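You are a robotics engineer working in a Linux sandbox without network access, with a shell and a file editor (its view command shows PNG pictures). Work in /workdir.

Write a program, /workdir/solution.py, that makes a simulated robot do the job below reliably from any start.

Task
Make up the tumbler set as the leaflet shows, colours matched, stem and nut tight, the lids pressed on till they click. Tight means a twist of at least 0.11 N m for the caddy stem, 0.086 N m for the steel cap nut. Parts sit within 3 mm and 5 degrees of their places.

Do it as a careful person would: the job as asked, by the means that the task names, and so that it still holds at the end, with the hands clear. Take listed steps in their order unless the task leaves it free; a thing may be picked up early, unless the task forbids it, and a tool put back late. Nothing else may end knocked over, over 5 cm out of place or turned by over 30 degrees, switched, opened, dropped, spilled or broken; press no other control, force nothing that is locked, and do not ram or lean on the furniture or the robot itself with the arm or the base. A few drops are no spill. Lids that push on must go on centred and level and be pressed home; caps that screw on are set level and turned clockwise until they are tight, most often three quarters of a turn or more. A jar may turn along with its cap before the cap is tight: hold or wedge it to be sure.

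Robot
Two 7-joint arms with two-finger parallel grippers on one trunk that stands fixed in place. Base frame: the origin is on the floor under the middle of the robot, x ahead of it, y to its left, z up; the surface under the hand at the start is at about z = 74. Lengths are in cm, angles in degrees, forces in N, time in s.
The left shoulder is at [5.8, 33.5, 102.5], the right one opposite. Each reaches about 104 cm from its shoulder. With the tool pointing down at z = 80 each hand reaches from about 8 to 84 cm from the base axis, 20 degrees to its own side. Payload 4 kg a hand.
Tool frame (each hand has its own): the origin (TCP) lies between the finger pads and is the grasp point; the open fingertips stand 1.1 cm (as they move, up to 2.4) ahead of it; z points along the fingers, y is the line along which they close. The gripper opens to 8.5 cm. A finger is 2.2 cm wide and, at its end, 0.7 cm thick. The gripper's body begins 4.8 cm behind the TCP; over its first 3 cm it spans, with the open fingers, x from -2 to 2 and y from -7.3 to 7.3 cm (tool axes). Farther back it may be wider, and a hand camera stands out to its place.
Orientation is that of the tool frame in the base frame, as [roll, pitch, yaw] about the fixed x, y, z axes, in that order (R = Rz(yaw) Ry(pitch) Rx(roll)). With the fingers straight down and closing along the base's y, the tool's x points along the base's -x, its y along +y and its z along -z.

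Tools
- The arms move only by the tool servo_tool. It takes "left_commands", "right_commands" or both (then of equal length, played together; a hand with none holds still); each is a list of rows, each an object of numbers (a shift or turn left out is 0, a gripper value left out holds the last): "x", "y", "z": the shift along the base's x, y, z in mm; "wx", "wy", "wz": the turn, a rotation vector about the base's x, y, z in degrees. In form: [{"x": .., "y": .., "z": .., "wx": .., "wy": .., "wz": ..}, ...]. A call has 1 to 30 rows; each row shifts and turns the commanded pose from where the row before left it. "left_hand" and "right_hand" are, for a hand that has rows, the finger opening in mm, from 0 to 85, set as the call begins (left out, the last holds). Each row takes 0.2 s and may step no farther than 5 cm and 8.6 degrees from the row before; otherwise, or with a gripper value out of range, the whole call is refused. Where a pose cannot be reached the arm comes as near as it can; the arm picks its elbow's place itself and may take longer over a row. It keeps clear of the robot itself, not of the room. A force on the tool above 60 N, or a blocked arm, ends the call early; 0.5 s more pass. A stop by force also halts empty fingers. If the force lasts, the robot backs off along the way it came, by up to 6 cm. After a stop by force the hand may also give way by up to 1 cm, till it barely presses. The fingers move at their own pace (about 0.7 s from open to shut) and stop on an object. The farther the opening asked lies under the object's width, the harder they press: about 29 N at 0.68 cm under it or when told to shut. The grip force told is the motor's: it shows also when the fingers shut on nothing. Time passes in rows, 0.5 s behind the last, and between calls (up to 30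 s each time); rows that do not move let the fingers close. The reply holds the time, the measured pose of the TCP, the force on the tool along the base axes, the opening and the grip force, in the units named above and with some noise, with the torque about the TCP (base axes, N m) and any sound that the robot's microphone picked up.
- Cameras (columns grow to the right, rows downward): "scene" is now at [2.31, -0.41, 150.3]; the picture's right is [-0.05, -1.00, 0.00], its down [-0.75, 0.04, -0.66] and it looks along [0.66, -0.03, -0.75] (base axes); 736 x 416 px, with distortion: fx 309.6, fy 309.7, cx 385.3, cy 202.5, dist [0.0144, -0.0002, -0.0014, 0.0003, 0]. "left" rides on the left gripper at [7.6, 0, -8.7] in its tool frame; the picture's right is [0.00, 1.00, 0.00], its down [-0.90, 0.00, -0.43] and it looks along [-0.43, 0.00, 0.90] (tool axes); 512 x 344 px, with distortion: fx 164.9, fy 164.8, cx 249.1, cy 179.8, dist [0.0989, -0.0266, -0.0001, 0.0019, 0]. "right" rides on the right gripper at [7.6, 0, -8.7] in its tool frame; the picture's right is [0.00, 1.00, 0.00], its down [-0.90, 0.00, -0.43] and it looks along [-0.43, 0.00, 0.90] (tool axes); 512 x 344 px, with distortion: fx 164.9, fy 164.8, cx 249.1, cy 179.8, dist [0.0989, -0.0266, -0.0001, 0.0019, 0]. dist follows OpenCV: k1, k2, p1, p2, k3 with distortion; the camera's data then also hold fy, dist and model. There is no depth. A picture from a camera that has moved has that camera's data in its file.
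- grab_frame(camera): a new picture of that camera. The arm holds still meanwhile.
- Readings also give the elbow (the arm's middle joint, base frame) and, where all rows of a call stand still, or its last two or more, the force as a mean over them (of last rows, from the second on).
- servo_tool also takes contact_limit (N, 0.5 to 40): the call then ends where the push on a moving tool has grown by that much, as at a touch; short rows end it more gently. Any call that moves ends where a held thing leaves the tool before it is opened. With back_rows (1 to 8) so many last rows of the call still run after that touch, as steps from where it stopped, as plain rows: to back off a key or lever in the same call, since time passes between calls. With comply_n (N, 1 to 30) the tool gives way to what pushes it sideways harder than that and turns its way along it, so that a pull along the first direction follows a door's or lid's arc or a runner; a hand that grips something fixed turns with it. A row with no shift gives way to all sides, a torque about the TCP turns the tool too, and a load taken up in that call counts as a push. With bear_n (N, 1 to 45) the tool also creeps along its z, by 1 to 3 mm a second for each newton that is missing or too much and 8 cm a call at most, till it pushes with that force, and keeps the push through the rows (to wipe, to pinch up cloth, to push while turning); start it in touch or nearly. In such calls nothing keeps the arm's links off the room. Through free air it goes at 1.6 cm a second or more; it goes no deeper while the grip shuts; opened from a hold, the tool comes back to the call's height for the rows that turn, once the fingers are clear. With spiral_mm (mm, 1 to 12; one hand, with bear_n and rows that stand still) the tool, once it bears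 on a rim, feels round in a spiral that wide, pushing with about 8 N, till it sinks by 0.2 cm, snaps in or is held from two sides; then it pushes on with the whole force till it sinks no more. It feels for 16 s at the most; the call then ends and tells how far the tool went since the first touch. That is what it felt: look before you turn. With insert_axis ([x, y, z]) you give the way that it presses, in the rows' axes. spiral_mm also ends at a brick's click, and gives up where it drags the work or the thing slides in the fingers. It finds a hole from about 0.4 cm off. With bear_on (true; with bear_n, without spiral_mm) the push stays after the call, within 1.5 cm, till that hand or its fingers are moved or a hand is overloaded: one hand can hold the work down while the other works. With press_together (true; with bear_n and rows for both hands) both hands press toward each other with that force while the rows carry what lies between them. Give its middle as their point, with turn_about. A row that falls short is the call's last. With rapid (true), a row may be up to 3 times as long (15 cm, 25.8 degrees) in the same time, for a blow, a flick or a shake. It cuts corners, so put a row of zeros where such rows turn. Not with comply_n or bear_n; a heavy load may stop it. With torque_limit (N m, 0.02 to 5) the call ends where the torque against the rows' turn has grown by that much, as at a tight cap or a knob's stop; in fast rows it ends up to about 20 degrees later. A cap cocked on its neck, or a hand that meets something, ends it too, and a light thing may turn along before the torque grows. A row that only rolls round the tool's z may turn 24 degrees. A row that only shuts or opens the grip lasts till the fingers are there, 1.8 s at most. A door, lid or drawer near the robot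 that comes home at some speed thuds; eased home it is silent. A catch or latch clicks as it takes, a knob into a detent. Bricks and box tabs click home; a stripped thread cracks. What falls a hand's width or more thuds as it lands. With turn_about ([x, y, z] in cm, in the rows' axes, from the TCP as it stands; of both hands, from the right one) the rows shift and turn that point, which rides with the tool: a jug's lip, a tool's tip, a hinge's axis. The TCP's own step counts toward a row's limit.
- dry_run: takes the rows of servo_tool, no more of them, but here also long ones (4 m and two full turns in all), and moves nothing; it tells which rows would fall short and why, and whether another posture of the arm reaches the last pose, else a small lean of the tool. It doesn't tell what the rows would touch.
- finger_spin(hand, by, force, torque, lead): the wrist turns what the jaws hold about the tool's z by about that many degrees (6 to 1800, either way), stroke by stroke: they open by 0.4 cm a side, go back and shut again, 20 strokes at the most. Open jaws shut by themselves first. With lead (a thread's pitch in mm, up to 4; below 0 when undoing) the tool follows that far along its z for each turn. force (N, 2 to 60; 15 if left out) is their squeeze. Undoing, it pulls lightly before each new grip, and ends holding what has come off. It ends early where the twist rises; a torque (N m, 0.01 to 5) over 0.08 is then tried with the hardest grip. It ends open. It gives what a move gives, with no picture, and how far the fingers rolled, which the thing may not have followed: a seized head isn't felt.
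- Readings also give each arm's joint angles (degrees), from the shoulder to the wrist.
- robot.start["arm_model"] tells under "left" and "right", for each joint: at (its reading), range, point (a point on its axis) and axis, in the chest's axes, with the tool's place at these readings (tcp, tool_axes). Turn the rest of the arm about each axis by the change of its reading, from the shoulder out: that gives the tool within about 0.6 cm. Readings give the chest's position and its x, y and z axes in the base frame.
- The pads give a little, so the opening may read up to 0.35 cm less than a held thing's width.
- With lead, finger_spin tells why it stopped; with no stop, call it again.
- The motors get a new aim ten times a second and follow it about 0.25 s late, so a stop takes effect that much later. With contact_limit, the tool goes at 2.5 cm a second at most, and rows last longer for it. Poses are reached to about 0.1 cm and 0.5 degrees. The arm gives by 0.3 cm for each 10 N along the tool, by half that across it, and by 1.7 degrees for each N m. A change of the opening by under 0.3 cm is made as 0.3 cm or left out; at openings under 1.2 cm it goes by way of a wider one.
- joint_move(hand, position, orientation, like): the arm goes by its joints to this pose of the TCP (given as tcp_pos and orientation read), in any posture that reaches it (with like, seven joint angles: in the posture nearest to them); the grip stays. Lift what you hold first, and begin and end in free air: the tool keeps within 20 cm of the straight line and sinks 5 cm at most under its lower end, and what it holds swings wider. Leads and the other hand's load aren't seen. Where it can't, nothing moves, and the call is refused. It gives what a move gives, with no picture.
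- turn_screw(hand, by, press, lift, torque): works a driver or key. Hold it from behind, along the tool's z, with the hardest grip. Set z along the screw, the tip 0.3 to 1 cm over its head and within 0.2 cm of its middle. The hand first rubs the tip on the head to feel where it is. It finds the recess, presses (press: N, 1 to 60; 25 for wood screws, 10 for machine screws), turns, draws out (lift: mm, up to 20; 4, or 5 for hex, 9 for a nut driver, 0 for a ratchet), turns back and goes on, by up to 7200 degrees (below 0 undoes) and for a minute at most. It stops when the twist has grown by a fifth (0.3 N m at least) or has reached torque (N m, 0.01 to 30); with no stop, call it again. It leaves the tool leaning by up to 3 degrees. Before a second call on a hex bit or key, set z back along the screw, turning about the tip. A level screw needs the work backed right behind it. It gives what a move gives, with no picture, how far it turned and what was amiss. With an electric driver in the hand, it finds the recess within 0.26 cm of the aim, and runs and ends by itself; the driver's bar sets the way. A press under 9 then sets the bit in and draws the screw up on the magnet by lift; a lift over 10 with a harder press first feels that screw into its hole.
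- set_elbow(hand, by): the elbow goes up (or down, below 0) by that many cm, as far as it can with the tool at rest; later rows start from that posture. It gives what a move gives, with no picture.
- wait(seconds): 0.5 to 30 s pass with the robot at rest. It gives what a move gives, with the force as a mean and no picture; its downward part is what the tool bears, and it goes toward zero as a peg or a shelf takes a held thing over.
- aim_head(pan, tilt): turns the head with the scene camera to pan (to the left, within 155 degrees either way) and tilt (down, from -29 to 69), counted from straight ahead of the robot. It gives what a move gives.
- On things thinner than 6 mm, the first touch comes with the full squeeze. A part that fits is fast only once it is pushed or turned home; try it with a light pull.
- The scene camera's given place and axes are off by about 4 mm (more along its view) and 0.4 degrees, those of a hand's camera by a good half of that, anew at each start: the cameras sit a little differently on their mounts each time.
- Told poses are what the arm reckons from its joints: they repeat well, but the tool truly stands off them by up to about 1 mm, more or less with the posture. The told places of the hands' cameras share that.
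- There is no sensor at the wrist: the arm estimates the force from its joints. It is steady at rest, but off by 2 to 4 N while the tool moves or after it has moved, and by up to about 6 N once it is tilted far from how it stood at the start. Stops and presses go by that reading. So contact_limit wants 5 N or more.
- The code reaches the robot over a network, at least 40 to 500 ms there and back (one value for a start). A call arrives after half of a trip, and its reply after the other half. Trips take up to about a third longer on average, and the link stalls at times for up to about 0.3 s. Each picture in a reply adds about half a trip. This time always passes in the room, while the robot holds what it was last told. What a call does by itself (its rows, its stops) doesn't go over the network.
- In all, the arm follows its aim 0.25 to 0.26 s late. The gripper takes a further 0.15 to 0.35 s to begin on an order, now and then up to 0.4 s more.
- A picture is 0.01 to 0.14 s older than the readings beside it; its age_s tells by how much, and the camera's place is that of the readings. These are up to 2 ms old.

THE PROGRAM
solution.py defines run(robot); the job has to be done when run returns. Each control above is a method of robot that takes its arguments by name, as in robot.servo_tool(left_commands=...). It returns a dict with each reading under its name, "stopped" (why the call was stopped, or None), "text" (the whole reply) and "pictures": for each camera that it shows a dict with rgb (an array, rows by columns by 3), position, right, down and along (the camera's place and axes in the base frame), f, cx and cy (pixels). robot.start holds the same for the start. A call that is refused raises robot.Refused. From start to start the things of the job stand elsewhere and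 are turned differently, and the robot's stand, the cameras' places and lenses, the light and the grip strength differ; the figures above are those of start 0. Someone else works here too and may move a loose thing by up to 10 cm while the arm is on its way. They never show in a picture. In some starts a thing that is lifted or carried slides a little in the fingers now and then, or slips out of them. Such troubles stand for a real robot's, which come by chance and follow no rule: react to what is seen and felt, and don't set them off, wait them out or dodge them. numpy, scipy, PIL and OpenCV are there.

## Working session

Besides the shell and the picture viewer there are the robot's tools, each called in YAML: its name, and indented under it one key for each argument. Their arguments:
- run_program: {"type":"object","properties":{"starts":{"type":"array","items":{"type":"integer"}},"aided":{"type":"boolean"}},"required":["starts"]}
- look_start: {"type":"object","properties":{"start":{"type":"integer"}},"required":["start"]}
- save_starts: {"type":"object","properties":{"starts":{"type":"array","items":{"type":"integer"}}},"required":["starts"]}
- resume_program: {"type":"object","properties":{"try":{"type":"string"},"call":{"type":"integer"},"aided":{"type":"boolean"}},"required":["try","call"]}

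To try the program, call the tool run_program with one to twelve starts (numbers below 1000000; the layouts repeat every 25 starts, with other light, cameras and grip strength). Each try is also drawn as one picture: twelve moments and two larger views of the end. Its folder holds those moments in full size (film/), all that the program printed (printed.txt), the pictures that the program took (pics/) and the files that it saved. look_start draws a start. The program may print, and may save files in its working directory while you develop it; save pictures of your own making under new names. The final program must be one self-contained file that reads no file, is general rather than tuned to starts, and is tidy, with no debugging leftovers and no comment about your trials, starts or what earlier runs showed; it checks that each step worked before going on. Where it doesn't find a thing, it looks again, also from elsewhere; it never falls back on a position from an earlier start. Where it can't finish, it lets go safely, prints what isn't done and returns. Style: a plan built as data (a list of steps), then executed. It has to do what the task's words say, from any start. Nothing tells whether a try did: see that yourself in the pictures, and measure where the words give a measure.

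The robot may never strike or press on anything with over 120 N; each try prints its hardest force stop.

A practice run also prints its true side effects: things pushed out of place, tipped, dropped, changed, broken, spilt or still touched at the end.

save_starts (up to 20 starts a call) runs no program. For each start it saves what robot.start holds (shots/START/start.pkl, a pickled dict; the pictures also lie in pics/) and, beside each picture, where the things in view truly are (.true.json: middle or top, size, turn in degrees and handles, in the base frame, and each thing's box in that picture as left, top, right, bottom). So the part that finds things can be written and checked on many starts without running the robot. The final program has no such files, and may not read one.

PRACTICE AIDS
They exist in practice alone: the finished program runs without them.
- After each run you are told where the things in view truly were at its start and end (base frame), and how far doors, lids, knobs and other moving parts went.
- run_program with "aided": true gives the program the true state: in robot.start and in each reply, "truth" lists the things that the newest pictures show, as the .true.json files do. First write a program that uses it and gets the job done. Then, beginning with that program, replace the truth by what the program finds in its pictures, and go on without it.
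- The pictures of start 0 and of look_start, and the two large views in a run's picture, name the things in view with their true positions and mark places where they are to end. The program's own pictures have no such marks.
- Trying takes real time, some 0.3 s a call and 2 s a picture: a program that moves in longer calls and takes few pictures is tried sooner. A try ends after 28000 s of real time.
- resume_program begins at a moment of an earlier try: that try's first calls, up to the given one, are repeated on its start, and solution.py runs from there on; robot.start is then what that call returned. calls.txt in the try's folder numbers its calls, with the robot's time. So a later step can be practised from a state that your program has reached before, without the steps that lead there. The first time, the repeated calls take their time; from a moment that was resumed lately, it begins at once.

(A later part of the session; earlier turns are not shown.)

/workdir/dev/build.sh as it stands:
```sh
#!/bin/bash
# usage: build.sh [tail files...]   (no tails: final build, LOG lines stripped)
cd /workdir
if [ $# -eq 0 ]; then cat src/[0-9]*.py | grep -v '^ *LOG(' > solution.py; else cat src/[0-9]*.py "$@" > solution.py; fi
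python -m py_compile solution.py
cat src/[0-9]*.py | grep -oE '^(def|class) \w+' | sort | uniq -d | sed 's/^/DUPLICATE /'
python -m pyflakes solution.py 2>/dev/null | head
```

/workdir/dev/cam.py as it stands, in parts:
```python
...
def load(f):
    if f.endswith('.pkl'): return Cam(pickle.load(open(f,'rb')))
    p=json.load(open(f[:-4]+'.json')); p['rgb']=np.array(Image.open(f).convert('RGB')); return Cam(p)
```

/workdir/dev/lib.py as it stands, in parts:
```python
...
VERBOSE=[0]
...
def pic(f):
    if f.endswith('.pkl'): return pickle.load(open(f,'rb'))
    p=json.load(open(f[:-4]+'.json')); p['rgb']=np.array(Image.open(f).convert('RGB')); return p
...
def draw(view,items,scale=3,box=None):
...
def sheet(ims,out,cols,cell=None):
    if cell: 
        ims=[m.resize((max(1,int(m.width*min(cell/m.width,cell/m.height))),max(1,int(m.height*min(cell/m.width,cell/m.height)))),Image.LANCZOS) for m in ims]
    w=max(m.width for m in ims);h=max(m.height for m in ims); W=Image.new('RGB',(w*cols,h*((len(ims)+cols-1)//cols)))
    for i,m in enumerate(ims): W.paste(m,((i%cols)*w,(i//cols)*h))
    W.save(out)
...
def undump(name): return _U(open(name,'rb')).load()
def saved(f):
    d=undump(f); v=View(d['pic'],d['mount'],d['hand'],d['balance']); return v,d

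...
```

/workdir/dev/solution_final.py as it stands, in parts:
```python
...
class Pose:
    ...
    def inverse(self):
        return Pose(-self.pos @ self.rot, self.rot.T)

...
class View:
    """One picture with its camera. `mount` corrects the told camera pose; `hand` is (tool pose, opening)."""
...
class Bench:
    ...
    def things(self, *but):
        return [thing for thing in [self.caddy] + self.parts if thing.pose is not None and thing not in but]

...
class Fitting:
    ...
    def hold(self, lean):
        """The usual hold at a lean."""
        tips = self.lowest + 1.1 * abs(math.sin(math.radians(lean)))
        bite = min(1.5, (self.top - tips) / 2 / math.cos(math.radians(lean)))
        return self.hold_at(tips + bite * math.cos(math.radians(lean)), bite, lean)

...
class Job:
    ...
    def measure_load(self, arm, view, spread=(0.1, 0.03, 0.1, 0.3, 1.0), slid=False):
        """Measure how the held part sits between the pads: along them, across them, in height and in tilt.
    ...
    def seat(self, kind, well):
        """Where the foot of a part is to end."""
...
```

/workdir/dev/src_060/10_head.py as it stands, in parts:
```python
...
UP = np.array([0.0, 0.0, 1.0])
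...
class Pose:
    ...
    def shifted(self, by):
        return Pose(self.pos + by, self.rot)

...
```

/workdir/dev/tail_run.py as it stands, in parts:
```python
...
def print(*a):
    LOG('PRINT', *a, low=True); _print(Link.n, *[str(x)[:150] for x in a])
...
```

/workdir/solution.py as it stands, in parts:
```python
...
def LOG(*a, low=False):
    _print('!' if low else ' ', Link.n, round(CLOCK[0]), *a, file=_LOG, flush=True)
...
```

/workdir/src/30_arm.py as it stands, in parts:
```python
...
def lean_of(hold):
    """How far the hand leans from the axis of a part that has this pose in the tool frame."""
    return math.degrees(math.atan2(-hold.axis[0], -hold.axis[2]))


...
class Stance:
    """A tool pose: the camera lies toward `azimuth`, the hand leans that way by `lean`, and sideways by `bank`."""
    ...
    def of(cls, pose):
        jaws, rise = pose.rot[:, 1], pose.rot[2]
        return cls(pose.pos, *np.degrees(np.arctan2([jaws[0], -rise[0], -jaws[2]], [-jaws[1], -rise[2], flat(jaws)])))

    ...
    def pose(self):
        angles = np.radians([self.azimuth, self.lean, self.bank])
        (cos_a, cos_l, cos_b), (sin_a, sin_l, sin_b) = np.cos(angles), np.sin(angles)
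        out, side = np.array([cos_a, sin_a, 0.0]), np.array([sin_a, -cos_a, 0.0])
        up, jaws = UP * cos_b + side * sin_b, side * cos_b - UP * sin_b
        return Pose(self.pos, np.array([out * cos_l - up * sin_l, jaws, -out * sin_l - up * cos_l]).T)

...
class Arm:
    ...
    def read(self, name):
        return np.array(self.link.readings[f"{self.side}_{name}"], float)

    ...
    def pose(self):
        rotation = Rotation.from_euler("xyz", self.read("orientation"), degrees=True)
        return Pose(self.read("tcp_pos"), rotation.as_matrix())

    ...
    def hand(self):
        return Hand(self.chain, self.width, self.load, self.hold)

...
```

```bash
cd /workdir && export OMP_NUM_THREADS=1 && cat > /tmp/r71.py <<'EOF'
exec(open('/workdir/dev/lib.py').read())
VERBOSE[0]=1
v0,d=saved('/workdir/runs/062_start71/v063.pkl')
job=undump('/workdir/runs/062_start71/ck_01.pkl'); arm=job.arms[1]
job.bench=d['bench']; arm.load=d['load']; arm.hold=d['hold']
# same object identity as in the bench
ims=[]
for n in (81,87,94,99,104,114,118,125,131,137,142,149,154):
    p=pic(f'/workdir/runs/060_start71/pics/{n:03d}_right.png')
    view=View(p,d['mount'],balance=d['balance']); view.hand=(view.told@arm.seat.inverse(),1.81)
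    arm.load.pose=view.hand[0]@arm.hold
    print('---',n,view.hand[0].pos,round(Stance.of(view.hand[0]).lean,2))
    job.measure_load(arm,view,*( [(0.3,0.03,0.001,0.001,0.001)] if n==81 else []),slid=n!=81)
    print('   foot',arm.load.pose.pos,'hold',arm.hold.pos,round(lean_of(arm.hold),2),'caddy',job.bench.caddy.pose.pos)
    if n in (87,94,99,104,114,154): ims.append(draw(view,[(arm.load,arm.load.pose,job.bench.things(arm.load,job.bench.caddy))],4,(215,120,295,290)))
sheet(ims,'/tmp/m.png',6)
EOF
python /tmp/r71.py
```

```text
--- 81 [ 73.95 -33.34  88.79] 7.81
load stem 0.96 92 [ 0.19 -0.    0.  ] 0.44
   foot [ 74.1  -33.23  74.49] hold [ 1.79 -0.   14.19] 8.1 caddy [57.91  5.06 76.2 ]
--- 87 [57.9   4.92 93.02] 7.87
load stem 0.72 92 [ 0.09  0.04 -0.01] 0.19
  far 0.76 97 [ 0.49  0.04 -0.4 ] 3.15
   foot [58.1   5.08 78.71] hold [ 1.71  0.04 14.21] 7.75 caddy [57.91  5.06 76.2 ]
--- 94 [57.96  4.93 92.96] 7.86
load stem 0.78 92 [ 0.04 -0.01 -0.01] 0.35
  far 0.76 96 [ 0.33 -0.01 -0.23] 3.41
   foot [58.2   5.11 78.64] hold [ 1.67  0.03 14.23] 7.56 caddy [57.91  5.06 76.2 ]
--- 99 [57.9   4.99 92.96] 7.26
load stem 0.74 92 [-0.04 -0.02 -0.02] 0.38
  far 0.77 98 [ 0.34 -0.03 -0.54] 1.95
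   foot [57.95  5.08 78.62] hold [ 1.71  0.01 14.24] 7.64 caddy [57.91  5.06 76.2 ]
--- 104 [57.91  5.03 92.96] 7.27
load stem 0.78 93 [ 0.05 -0.02 -0.02] 0.12
  far 0.75 97 [ 0.4  -0.02 -0.32] 2.67
   foot [58.01  5.15 78.6 ] hold [ 1.67 -0.01 14.27] 7.4 caddy [57.91  5.06 76.2 ]
--- 114 [57.86  5.   93.02] 7.41
load stem 0.8 92 [0.11 0.04 0.02] 0.41
  far 0.8 96 [ 0.46  0.04 -0.18] 3.64
   foot [58.1   5.16 78.68] hold [ 1.56  0.03 14.26] 7.09 caddy [57.91  5.06 76.2 ]
--- 118 [57.89  4.97 92.99] 7.01
load stem 0.73 93 [ 0.07 -0.04 -0.03] 0.24
  far 0.74 96 [ 0.47 -0.03 -0.17] 3.74
   foot [58.08  5.15 78.62] hold [ 1.5  -0.   14.29] 6.78 caddy [57.91  5.06 76.2 ]
--- 125 [57.89  4.98 93.02] 6.33
load stem 0.82 92 [ 0.09 -0.05  0.01] 0.43
  far 0.77 96 [ 0.4  -0.05 -0.18] 2.97
   foot [58.07  5.04 78.66] hold [ 1.41 -0.06 14.3 ] 6.52 caddy [57.91  5.06 76.2 ]
--- 131 [57.85  5.3  93.03] 5.96
load stem 0.71 92 [ 0.08 -0.    0.01] 0.32
  far 0.73 97 [ 0.46 -0.   -0.31] 2.89
   foot [57.98  5.4  78.67] hold [ 1.32 -0.06 14.3 ] 6.26 caddy [57.91  5.06 76.2 ]
--- 137 [57.44  5.09 93.03] 4.86
load stem 0.77 93 [-0.15  0.   -0.02] 1.91
  far 0.86 93 [ 0.45 -0.    0.31] 4.13
   foot [57.21  4.96 78.66] hold [ 1.47 -0.06 14.3 ] 6.77 caddy [57.91  5.06 76.2 ]
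--- 142 [57.82  5.15 93.06] 6.29
load stem 0.76 93 [ 0.16  0.06 -0.02] 0.3
  far 0.79 96 [ 0.57  0.06 -0.16] 3.6
   foot [58.03  5.3  78.67] hold [ 1.32  0.   14.33] 6.15 caddy [57.91  5.06 76.2 ]
--- 149 [57.47  5.17 93.  ] 4.7
load stem 0.81 93 [-0.27  0.02 -0.02] 2.32
  far 0.92 91 [0.3  0.02 0.34] 3.26
   foot [57.16  4.91 78.6 ] hold [ 1.59  0.02 14.32] 7.01 caddy [57.91  5.06 76.2 ]
--- 154 [57.97  5.3  93.11] 6.08
load stem 0.71 93 [-0.08 -0.   -0.02] 1.25
  far 0.78 95 [ 0.6  -0.01  0.  ] 3.52
   foot [57.88  5.18 78.67] hold [ 1.67  0.02 14.34] 7.29 caddy [57.91  5.06 76.2 ]
```

View /tmp/m.png

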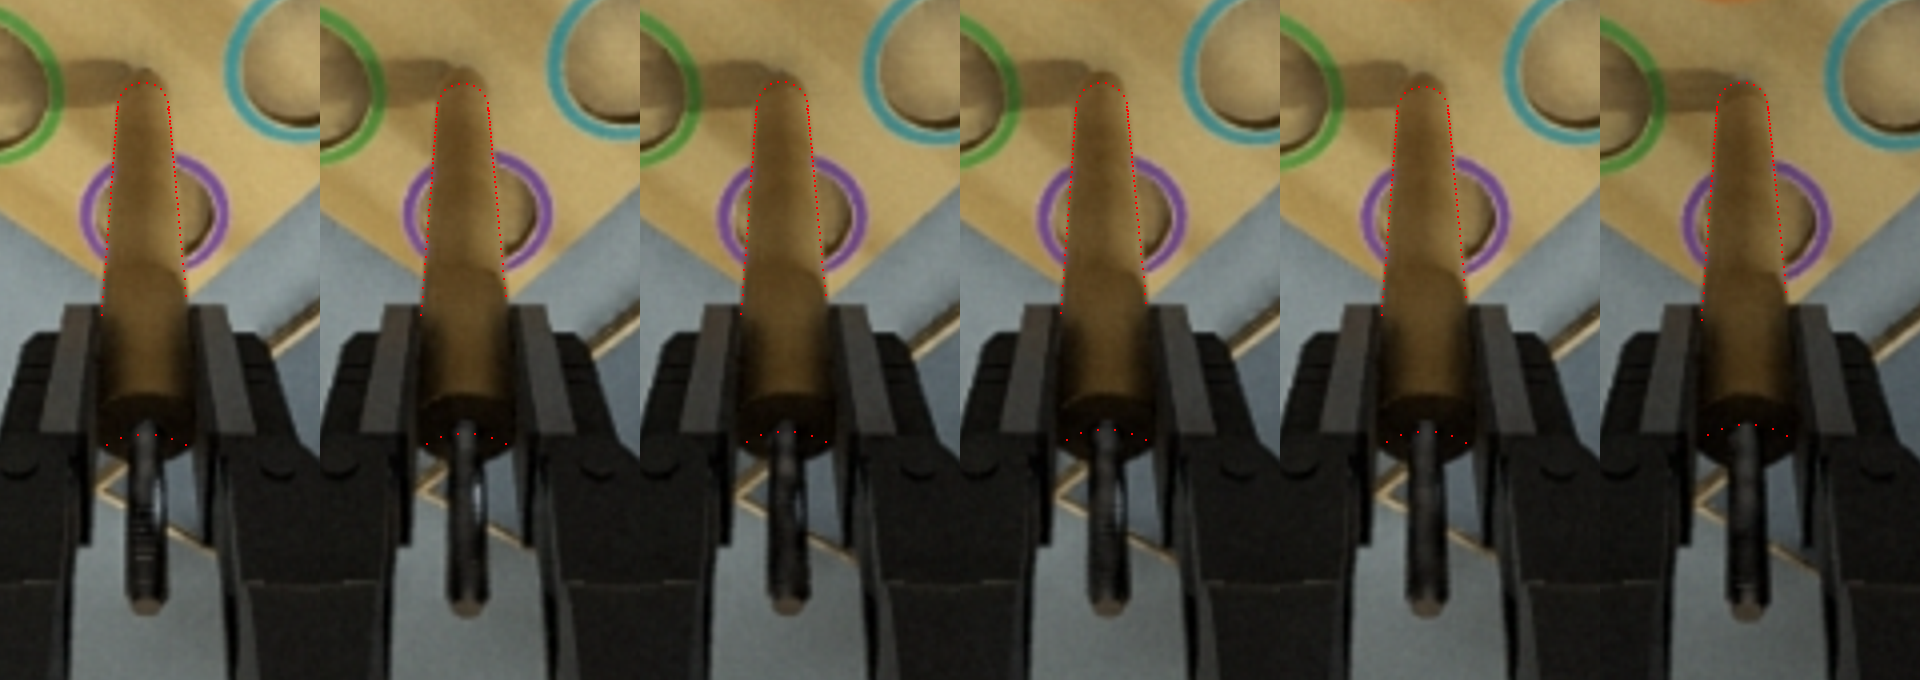

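```bash
cd /workdir && export OMP_NUM_THREADS=1 && cat > /tmp/r71b.py <<'EOF'
exec(open('/workdir/dev/lib.py').read())
v0,d=saved('/workdir/runs/062_start71/v063.pkl')
job=undump('/workdir/runs/062_start71/ck_01.pkl'); arm=job.arms[1]
job.bench=d['bench']; arm.load=d['load']; hold=d['hold']
ims=[]
for run,n,dz in (('060',81,0),('060',87,0),('060',87,-0.3),('060',87,-0.6),('060',87,-0.9)):
    p=pic(f'/workdir/runs/{run}_start71/pics/{n:03d}_right.png')
    view=View(p,d['mount'],balance=d['balance']); view.hand=(view.told@arm.seat.inverse(),1.81)
    pose=(view.hand[0]@hold).shifted(UP*dz)
    ims.append(draw(view,[(arm.load,pose,job.bench.things(arm.load,job.bench.caddy))],4,(215,120,295,290)))
view,d2=saved('/workdir/runs/062_start71/v068.pkl')
ims.append(draw(view,[(arm.load,view.hand[0]@hold,job.bench.things(arm.load,job.bench.caddy))],4,(215,120,295,290)))
sheet(ims,'/tmp/m.png',6)
EOF
python /tmp/r71b.py; grep -n "stem" src/10_head.py src/20_vision.py; grep -n "def measure(" -B2 -A62 src/20_vision.py; grep -n "def best_match" -A28 src/20_vision.py;  grep -n "def between_pads" -A10 src/*.py
```

```text
src/10_head.py:1:"""Make up the tumbler set: stem, grip, nut, boots, tumblers, lids and straws, in the leaflet's order.
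src/10_head.py:70:    "stem": Shape(((0.88, 0, 15.0), (0.25, 15.0, 17.9)), ((0.88, 0), (0.88, 15.0), (0.22, 17.9))),
248-
249-
250:def measure(views, thing, start, freedom=STANDING, others=(), search=0.0):
251-    """Fit a thing's outline to the edges in the views, starting within `search` of a pose."""
252-    if search:
253-        near = steps(search, max(0.08, search / 12))
254-        start = best_match(views, thing, start, grid(near, near, [0], [0], [0], [0]), STANDING, others)[0]
255-    values = np.zeros(6)
256-    for reach in (2.5, 1.5, 1.25):
257-        tracing = Tracing(views, [freedom.apply(start, values)] * len(views), thing, others, reach)
258-        values = solve(lambda trial: tracing.misfit(freedom.apply(start, trial)), tracing.weights, values,
259-                       np.array(freedom.spread, float))
260-    return tracing.fit(freedom.apply(start, values))
261-
262-
263-def measure_mount(views, caddy):
264-    """Fit the caddy's pose together with the mount of the camera that took the views, which they take on."""
265-    def pose_for(values):
266-        for view in views:
267-            view.pose = view.told @ Pose(values[6:9], turn(values[9:]))
268-        return LYING_FLAT.apply(caddy.pose, values[:6])
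269-
270-    def pose_in(view):
271-        pose = caddy.pose
272-        for shift, step, lift, swing in ((2.4, 0.2, steps(1.2, 0.3), [0]), (0.4, 0.1, steps(0.4, 0.2), steps(3, 1))):
273-            near = steps(shift, step)
274-            pose = best_match([view], caddy, pose, grid(near, near, lift, [0], [0], swing))[0]
275-        return measure([view], caddy, pose, Freedom((2, 2, 0.5, 0.5, 0.5, 10))).pose
276-
277-    poses = [pose_in(view) for view in views]
278-    values, spread = np.zeros(12), np.array((2, 2, 0.05, 0.05, 0.05, 10) + (0.3, 0.3, 0.5) + (0.4,) * 3)
279-    for _ in range(3):
280-        tracing = Tracing(views, poses, caddy, (), 1.5)
281-        values = solve(lambda trial: tracing.misfit(pose_for(trial)), tracing.weights, values, spread, 8)
282-        poses = [pose_for(values)] * len(views)
283-    return tracing.fit(poses[0])
284-
285-
286-# ----------------------------------------------------------------------------------------------
287-# Finding things by their colour and size
288-# ----------------------------------------------------------------------------------------------
289-
290-WORK_AREA = (np.arange(44.0, 88.0, 0.4), np.arange(-70.0, 62.0, 0.4))
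291-
292-
293-def from_above(view, layer, height):
294-    """A map of the work area at a height, read from a layer of the picture."""
295-    return view.read(layer.astype(np.float32), grid(*WORK_AREA, [height])).reshape(len(WORK_AREA[0]), -1)
296-
297-
298-def find_square(chart, inside, outside, height, yaws):
299-    """The level pose at which the chart is high at the inside points and low at the outside points, and its score."""
300-    size = int(np.linalg.norm(outside, axis=1).max() / 0.4) + 2
301-    best = (None, 0.0)
302-    for yaw in yaws:
303-        kernel = np.zeros((2 * size + 1, 2 * size + 1), np.float32)
304-        for points, sign in ((inside, 1.0), (outside, -1.0)):
305-            cells = np.rint((points @ turn(UP * yaw).T)[:, :2] / 0.4).astype(int) + size
306-            np.add.at(kernel, tuple(cells.T), sign / len(points))
307-        score = cv2.filter2D(chart, -1, kernel, borderType=cv2.BORDER_CONSTANT)
308-        row, column = np.unravel_index(score.argmax(), score.shape)
309-        if score.max() > best[1]:
310-            best = (Pose(np.array([WORK_AREA[0][row], WORK_AREA[1][column], height]), turn(UP * yaw)), score.max())
311-    return best
312-
205:def best_match(views, thing, pose, changes, freedom=STANDING, others=()):
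206-    """Of the given changes to a pose, the pose whose outline lies best on edges, and how well."""
207-    turns = Rotation.from_rotvec(changes[:, 3:] @ freedom.axes.T, degrees=True).as_matrix()
208-    total, count = np.zeros(len(changes)), 0
209-    for view in views:
210-        points, _, normals = view.edges(thing, pose, others)
211-        arms = (points - freedom.pivot) @ pose.rot.T
212-        moved = arms @ turns.transpose(0, 2, 1) + (pose.place(freedom.pivot) + changes[:, :3] @ freedom.axes.T)[:, None]
213-        total += view.edge_strength(view.project(moved), normals).sum(axis=1)
214-        count += len(points)
215-    return freedom.apply(pose, changes[total.argmax()]), total.max() / max(count, 1)
216-
217-
218-def solve(misfit, weights, values, spread, rounds=4):
219-    """Robust least squares of misfits in pixels, with values that are expected near zero."""
220-    for _ in range(rounds):
221-        now = misfit(values)
222-        slopes = np.stack([(misfit(values + 1e-3 * step) - now) / 1e-3 for step in np.eye(len(values))], axis=1)
223-        trust = weights / (1 + (now / 0.5) ** 2)
224-        values = values - np.linalg.solve(slopes.T @ (slopes * trust[:, None]) + np.diag(spread ** -2.0),
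225-                                          slopes.T @ (now * trust) + values / spread ** 2)
226-    return values
227-
228-
229-class Tracing:
230-    """The edges that were found near a thing's outline in each of some views, at a pose for each."""
231-
232-    def __init__(self, views, poses, thing, others, reach):
233-        self.views, self.outlines, weights = views, [], []
src/20_vision.py:727:def between_pads(part, tool, spread):
src/20_vision.py-728-    """The freedom of a held part: along the pads, across them and along its axis, and in tilt about the TCP."""
src/20_vision.py-729-    across = tool.rot[:, 1]
src/20_vision.py-730-    axes = np.array([np.cross(across, part.pose.axis), across, part.pose.axis]).T
src/20_vision.py-731-    return Freedom(spread + (0.001,), axes, UP * part.pose.local(tool.pos)[2])
src/20_vision.py-732-
src/20_vision.py-733-
src/20_vision.py-734-def measure_foot(view, straw, lid):
src/20_vision.py-735-    """The pose of a held straw, swung about the pads, in which it best covers the dull streak that it makes on a lid.
src/20_vision.py-736-
src/20_vision.py-737-    The very end of the tube mirrors the lid, and so is not part of the streak.
```

View /tmp/m.png

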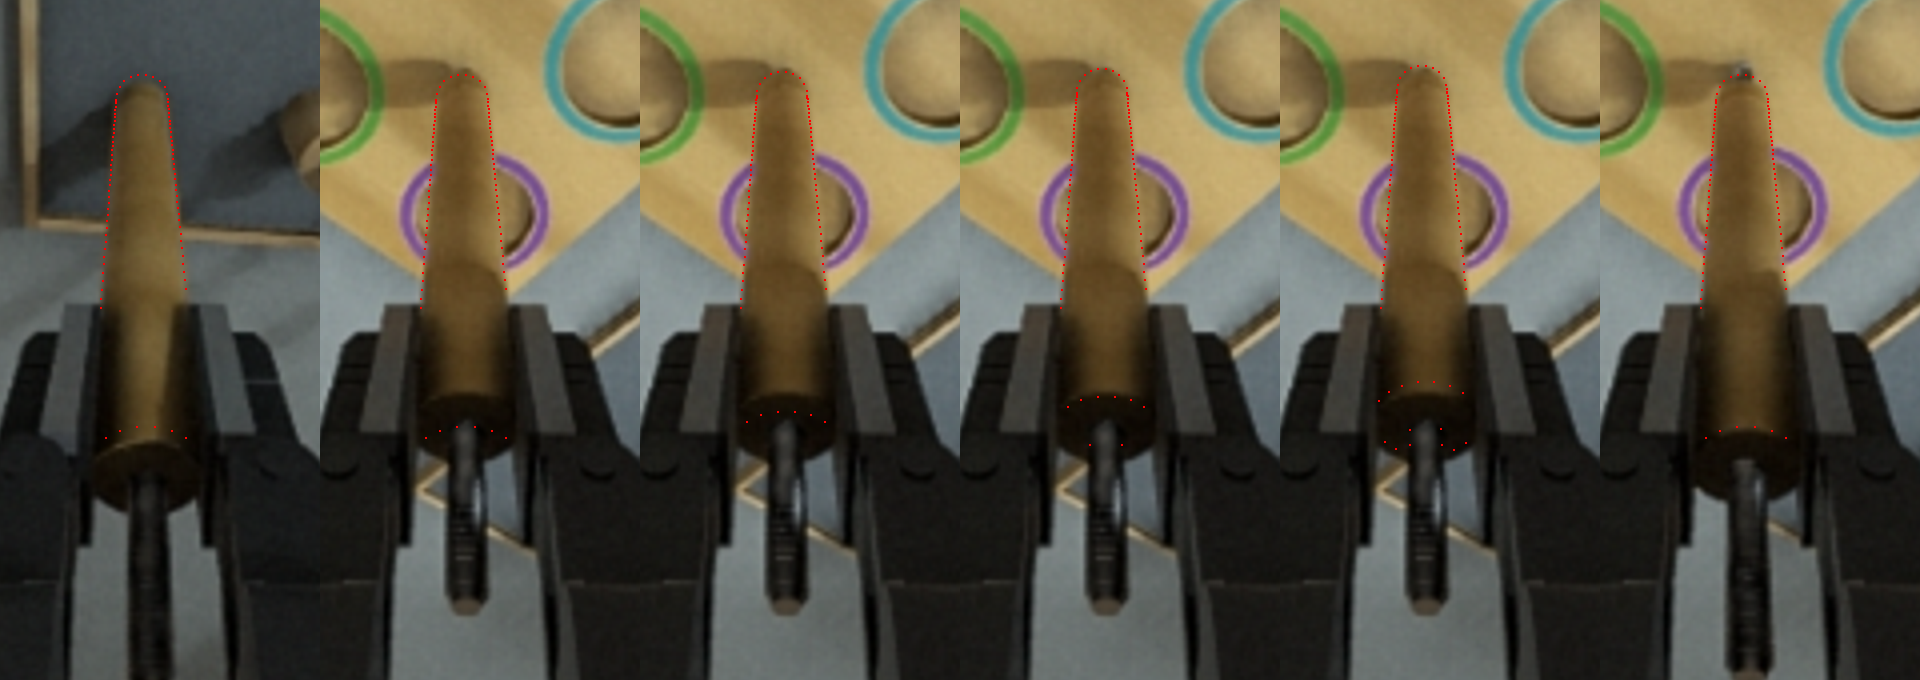

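```bash
cd /workdir && bash dev/build.sh && python dev/lint.py; cp solution.py dev/solution_final.py; rm -rf dev/src_063; cp -r src dev/src_063; md5sum solution.py; grep -c "LOG(" solution.py; diff -r dev/src_060 src
```

```text
unused run
2871 lines; over 120: 0 over 125: 0 max 120
[]
c3971133d536fedb302f0070a8cc8b1d  solution.py
0
diff -r dev/src_060/30_arm.py src/30_arm.py
202,203c202,204
<         """Whether the shoulder or the wrist is bent the other way round, where its joints soon come to their ends."""
<         return self.read("joint angles")[[1, 5]].min() < 0
---
>         """Whether the shoulder, elbow or wrist is the other way round, where the joints soon come to their ends."""
>         elbow, wrist = self.read("elbow") - self.chain.shoulder, self.chain.posture(self.pose)[1] - self.chain.shoulder
>         return self.read("joint angles")[[1, 5]].min() < 0 or self.chain.outward * elbow @ np.cross(UP, wrist) < 0
```

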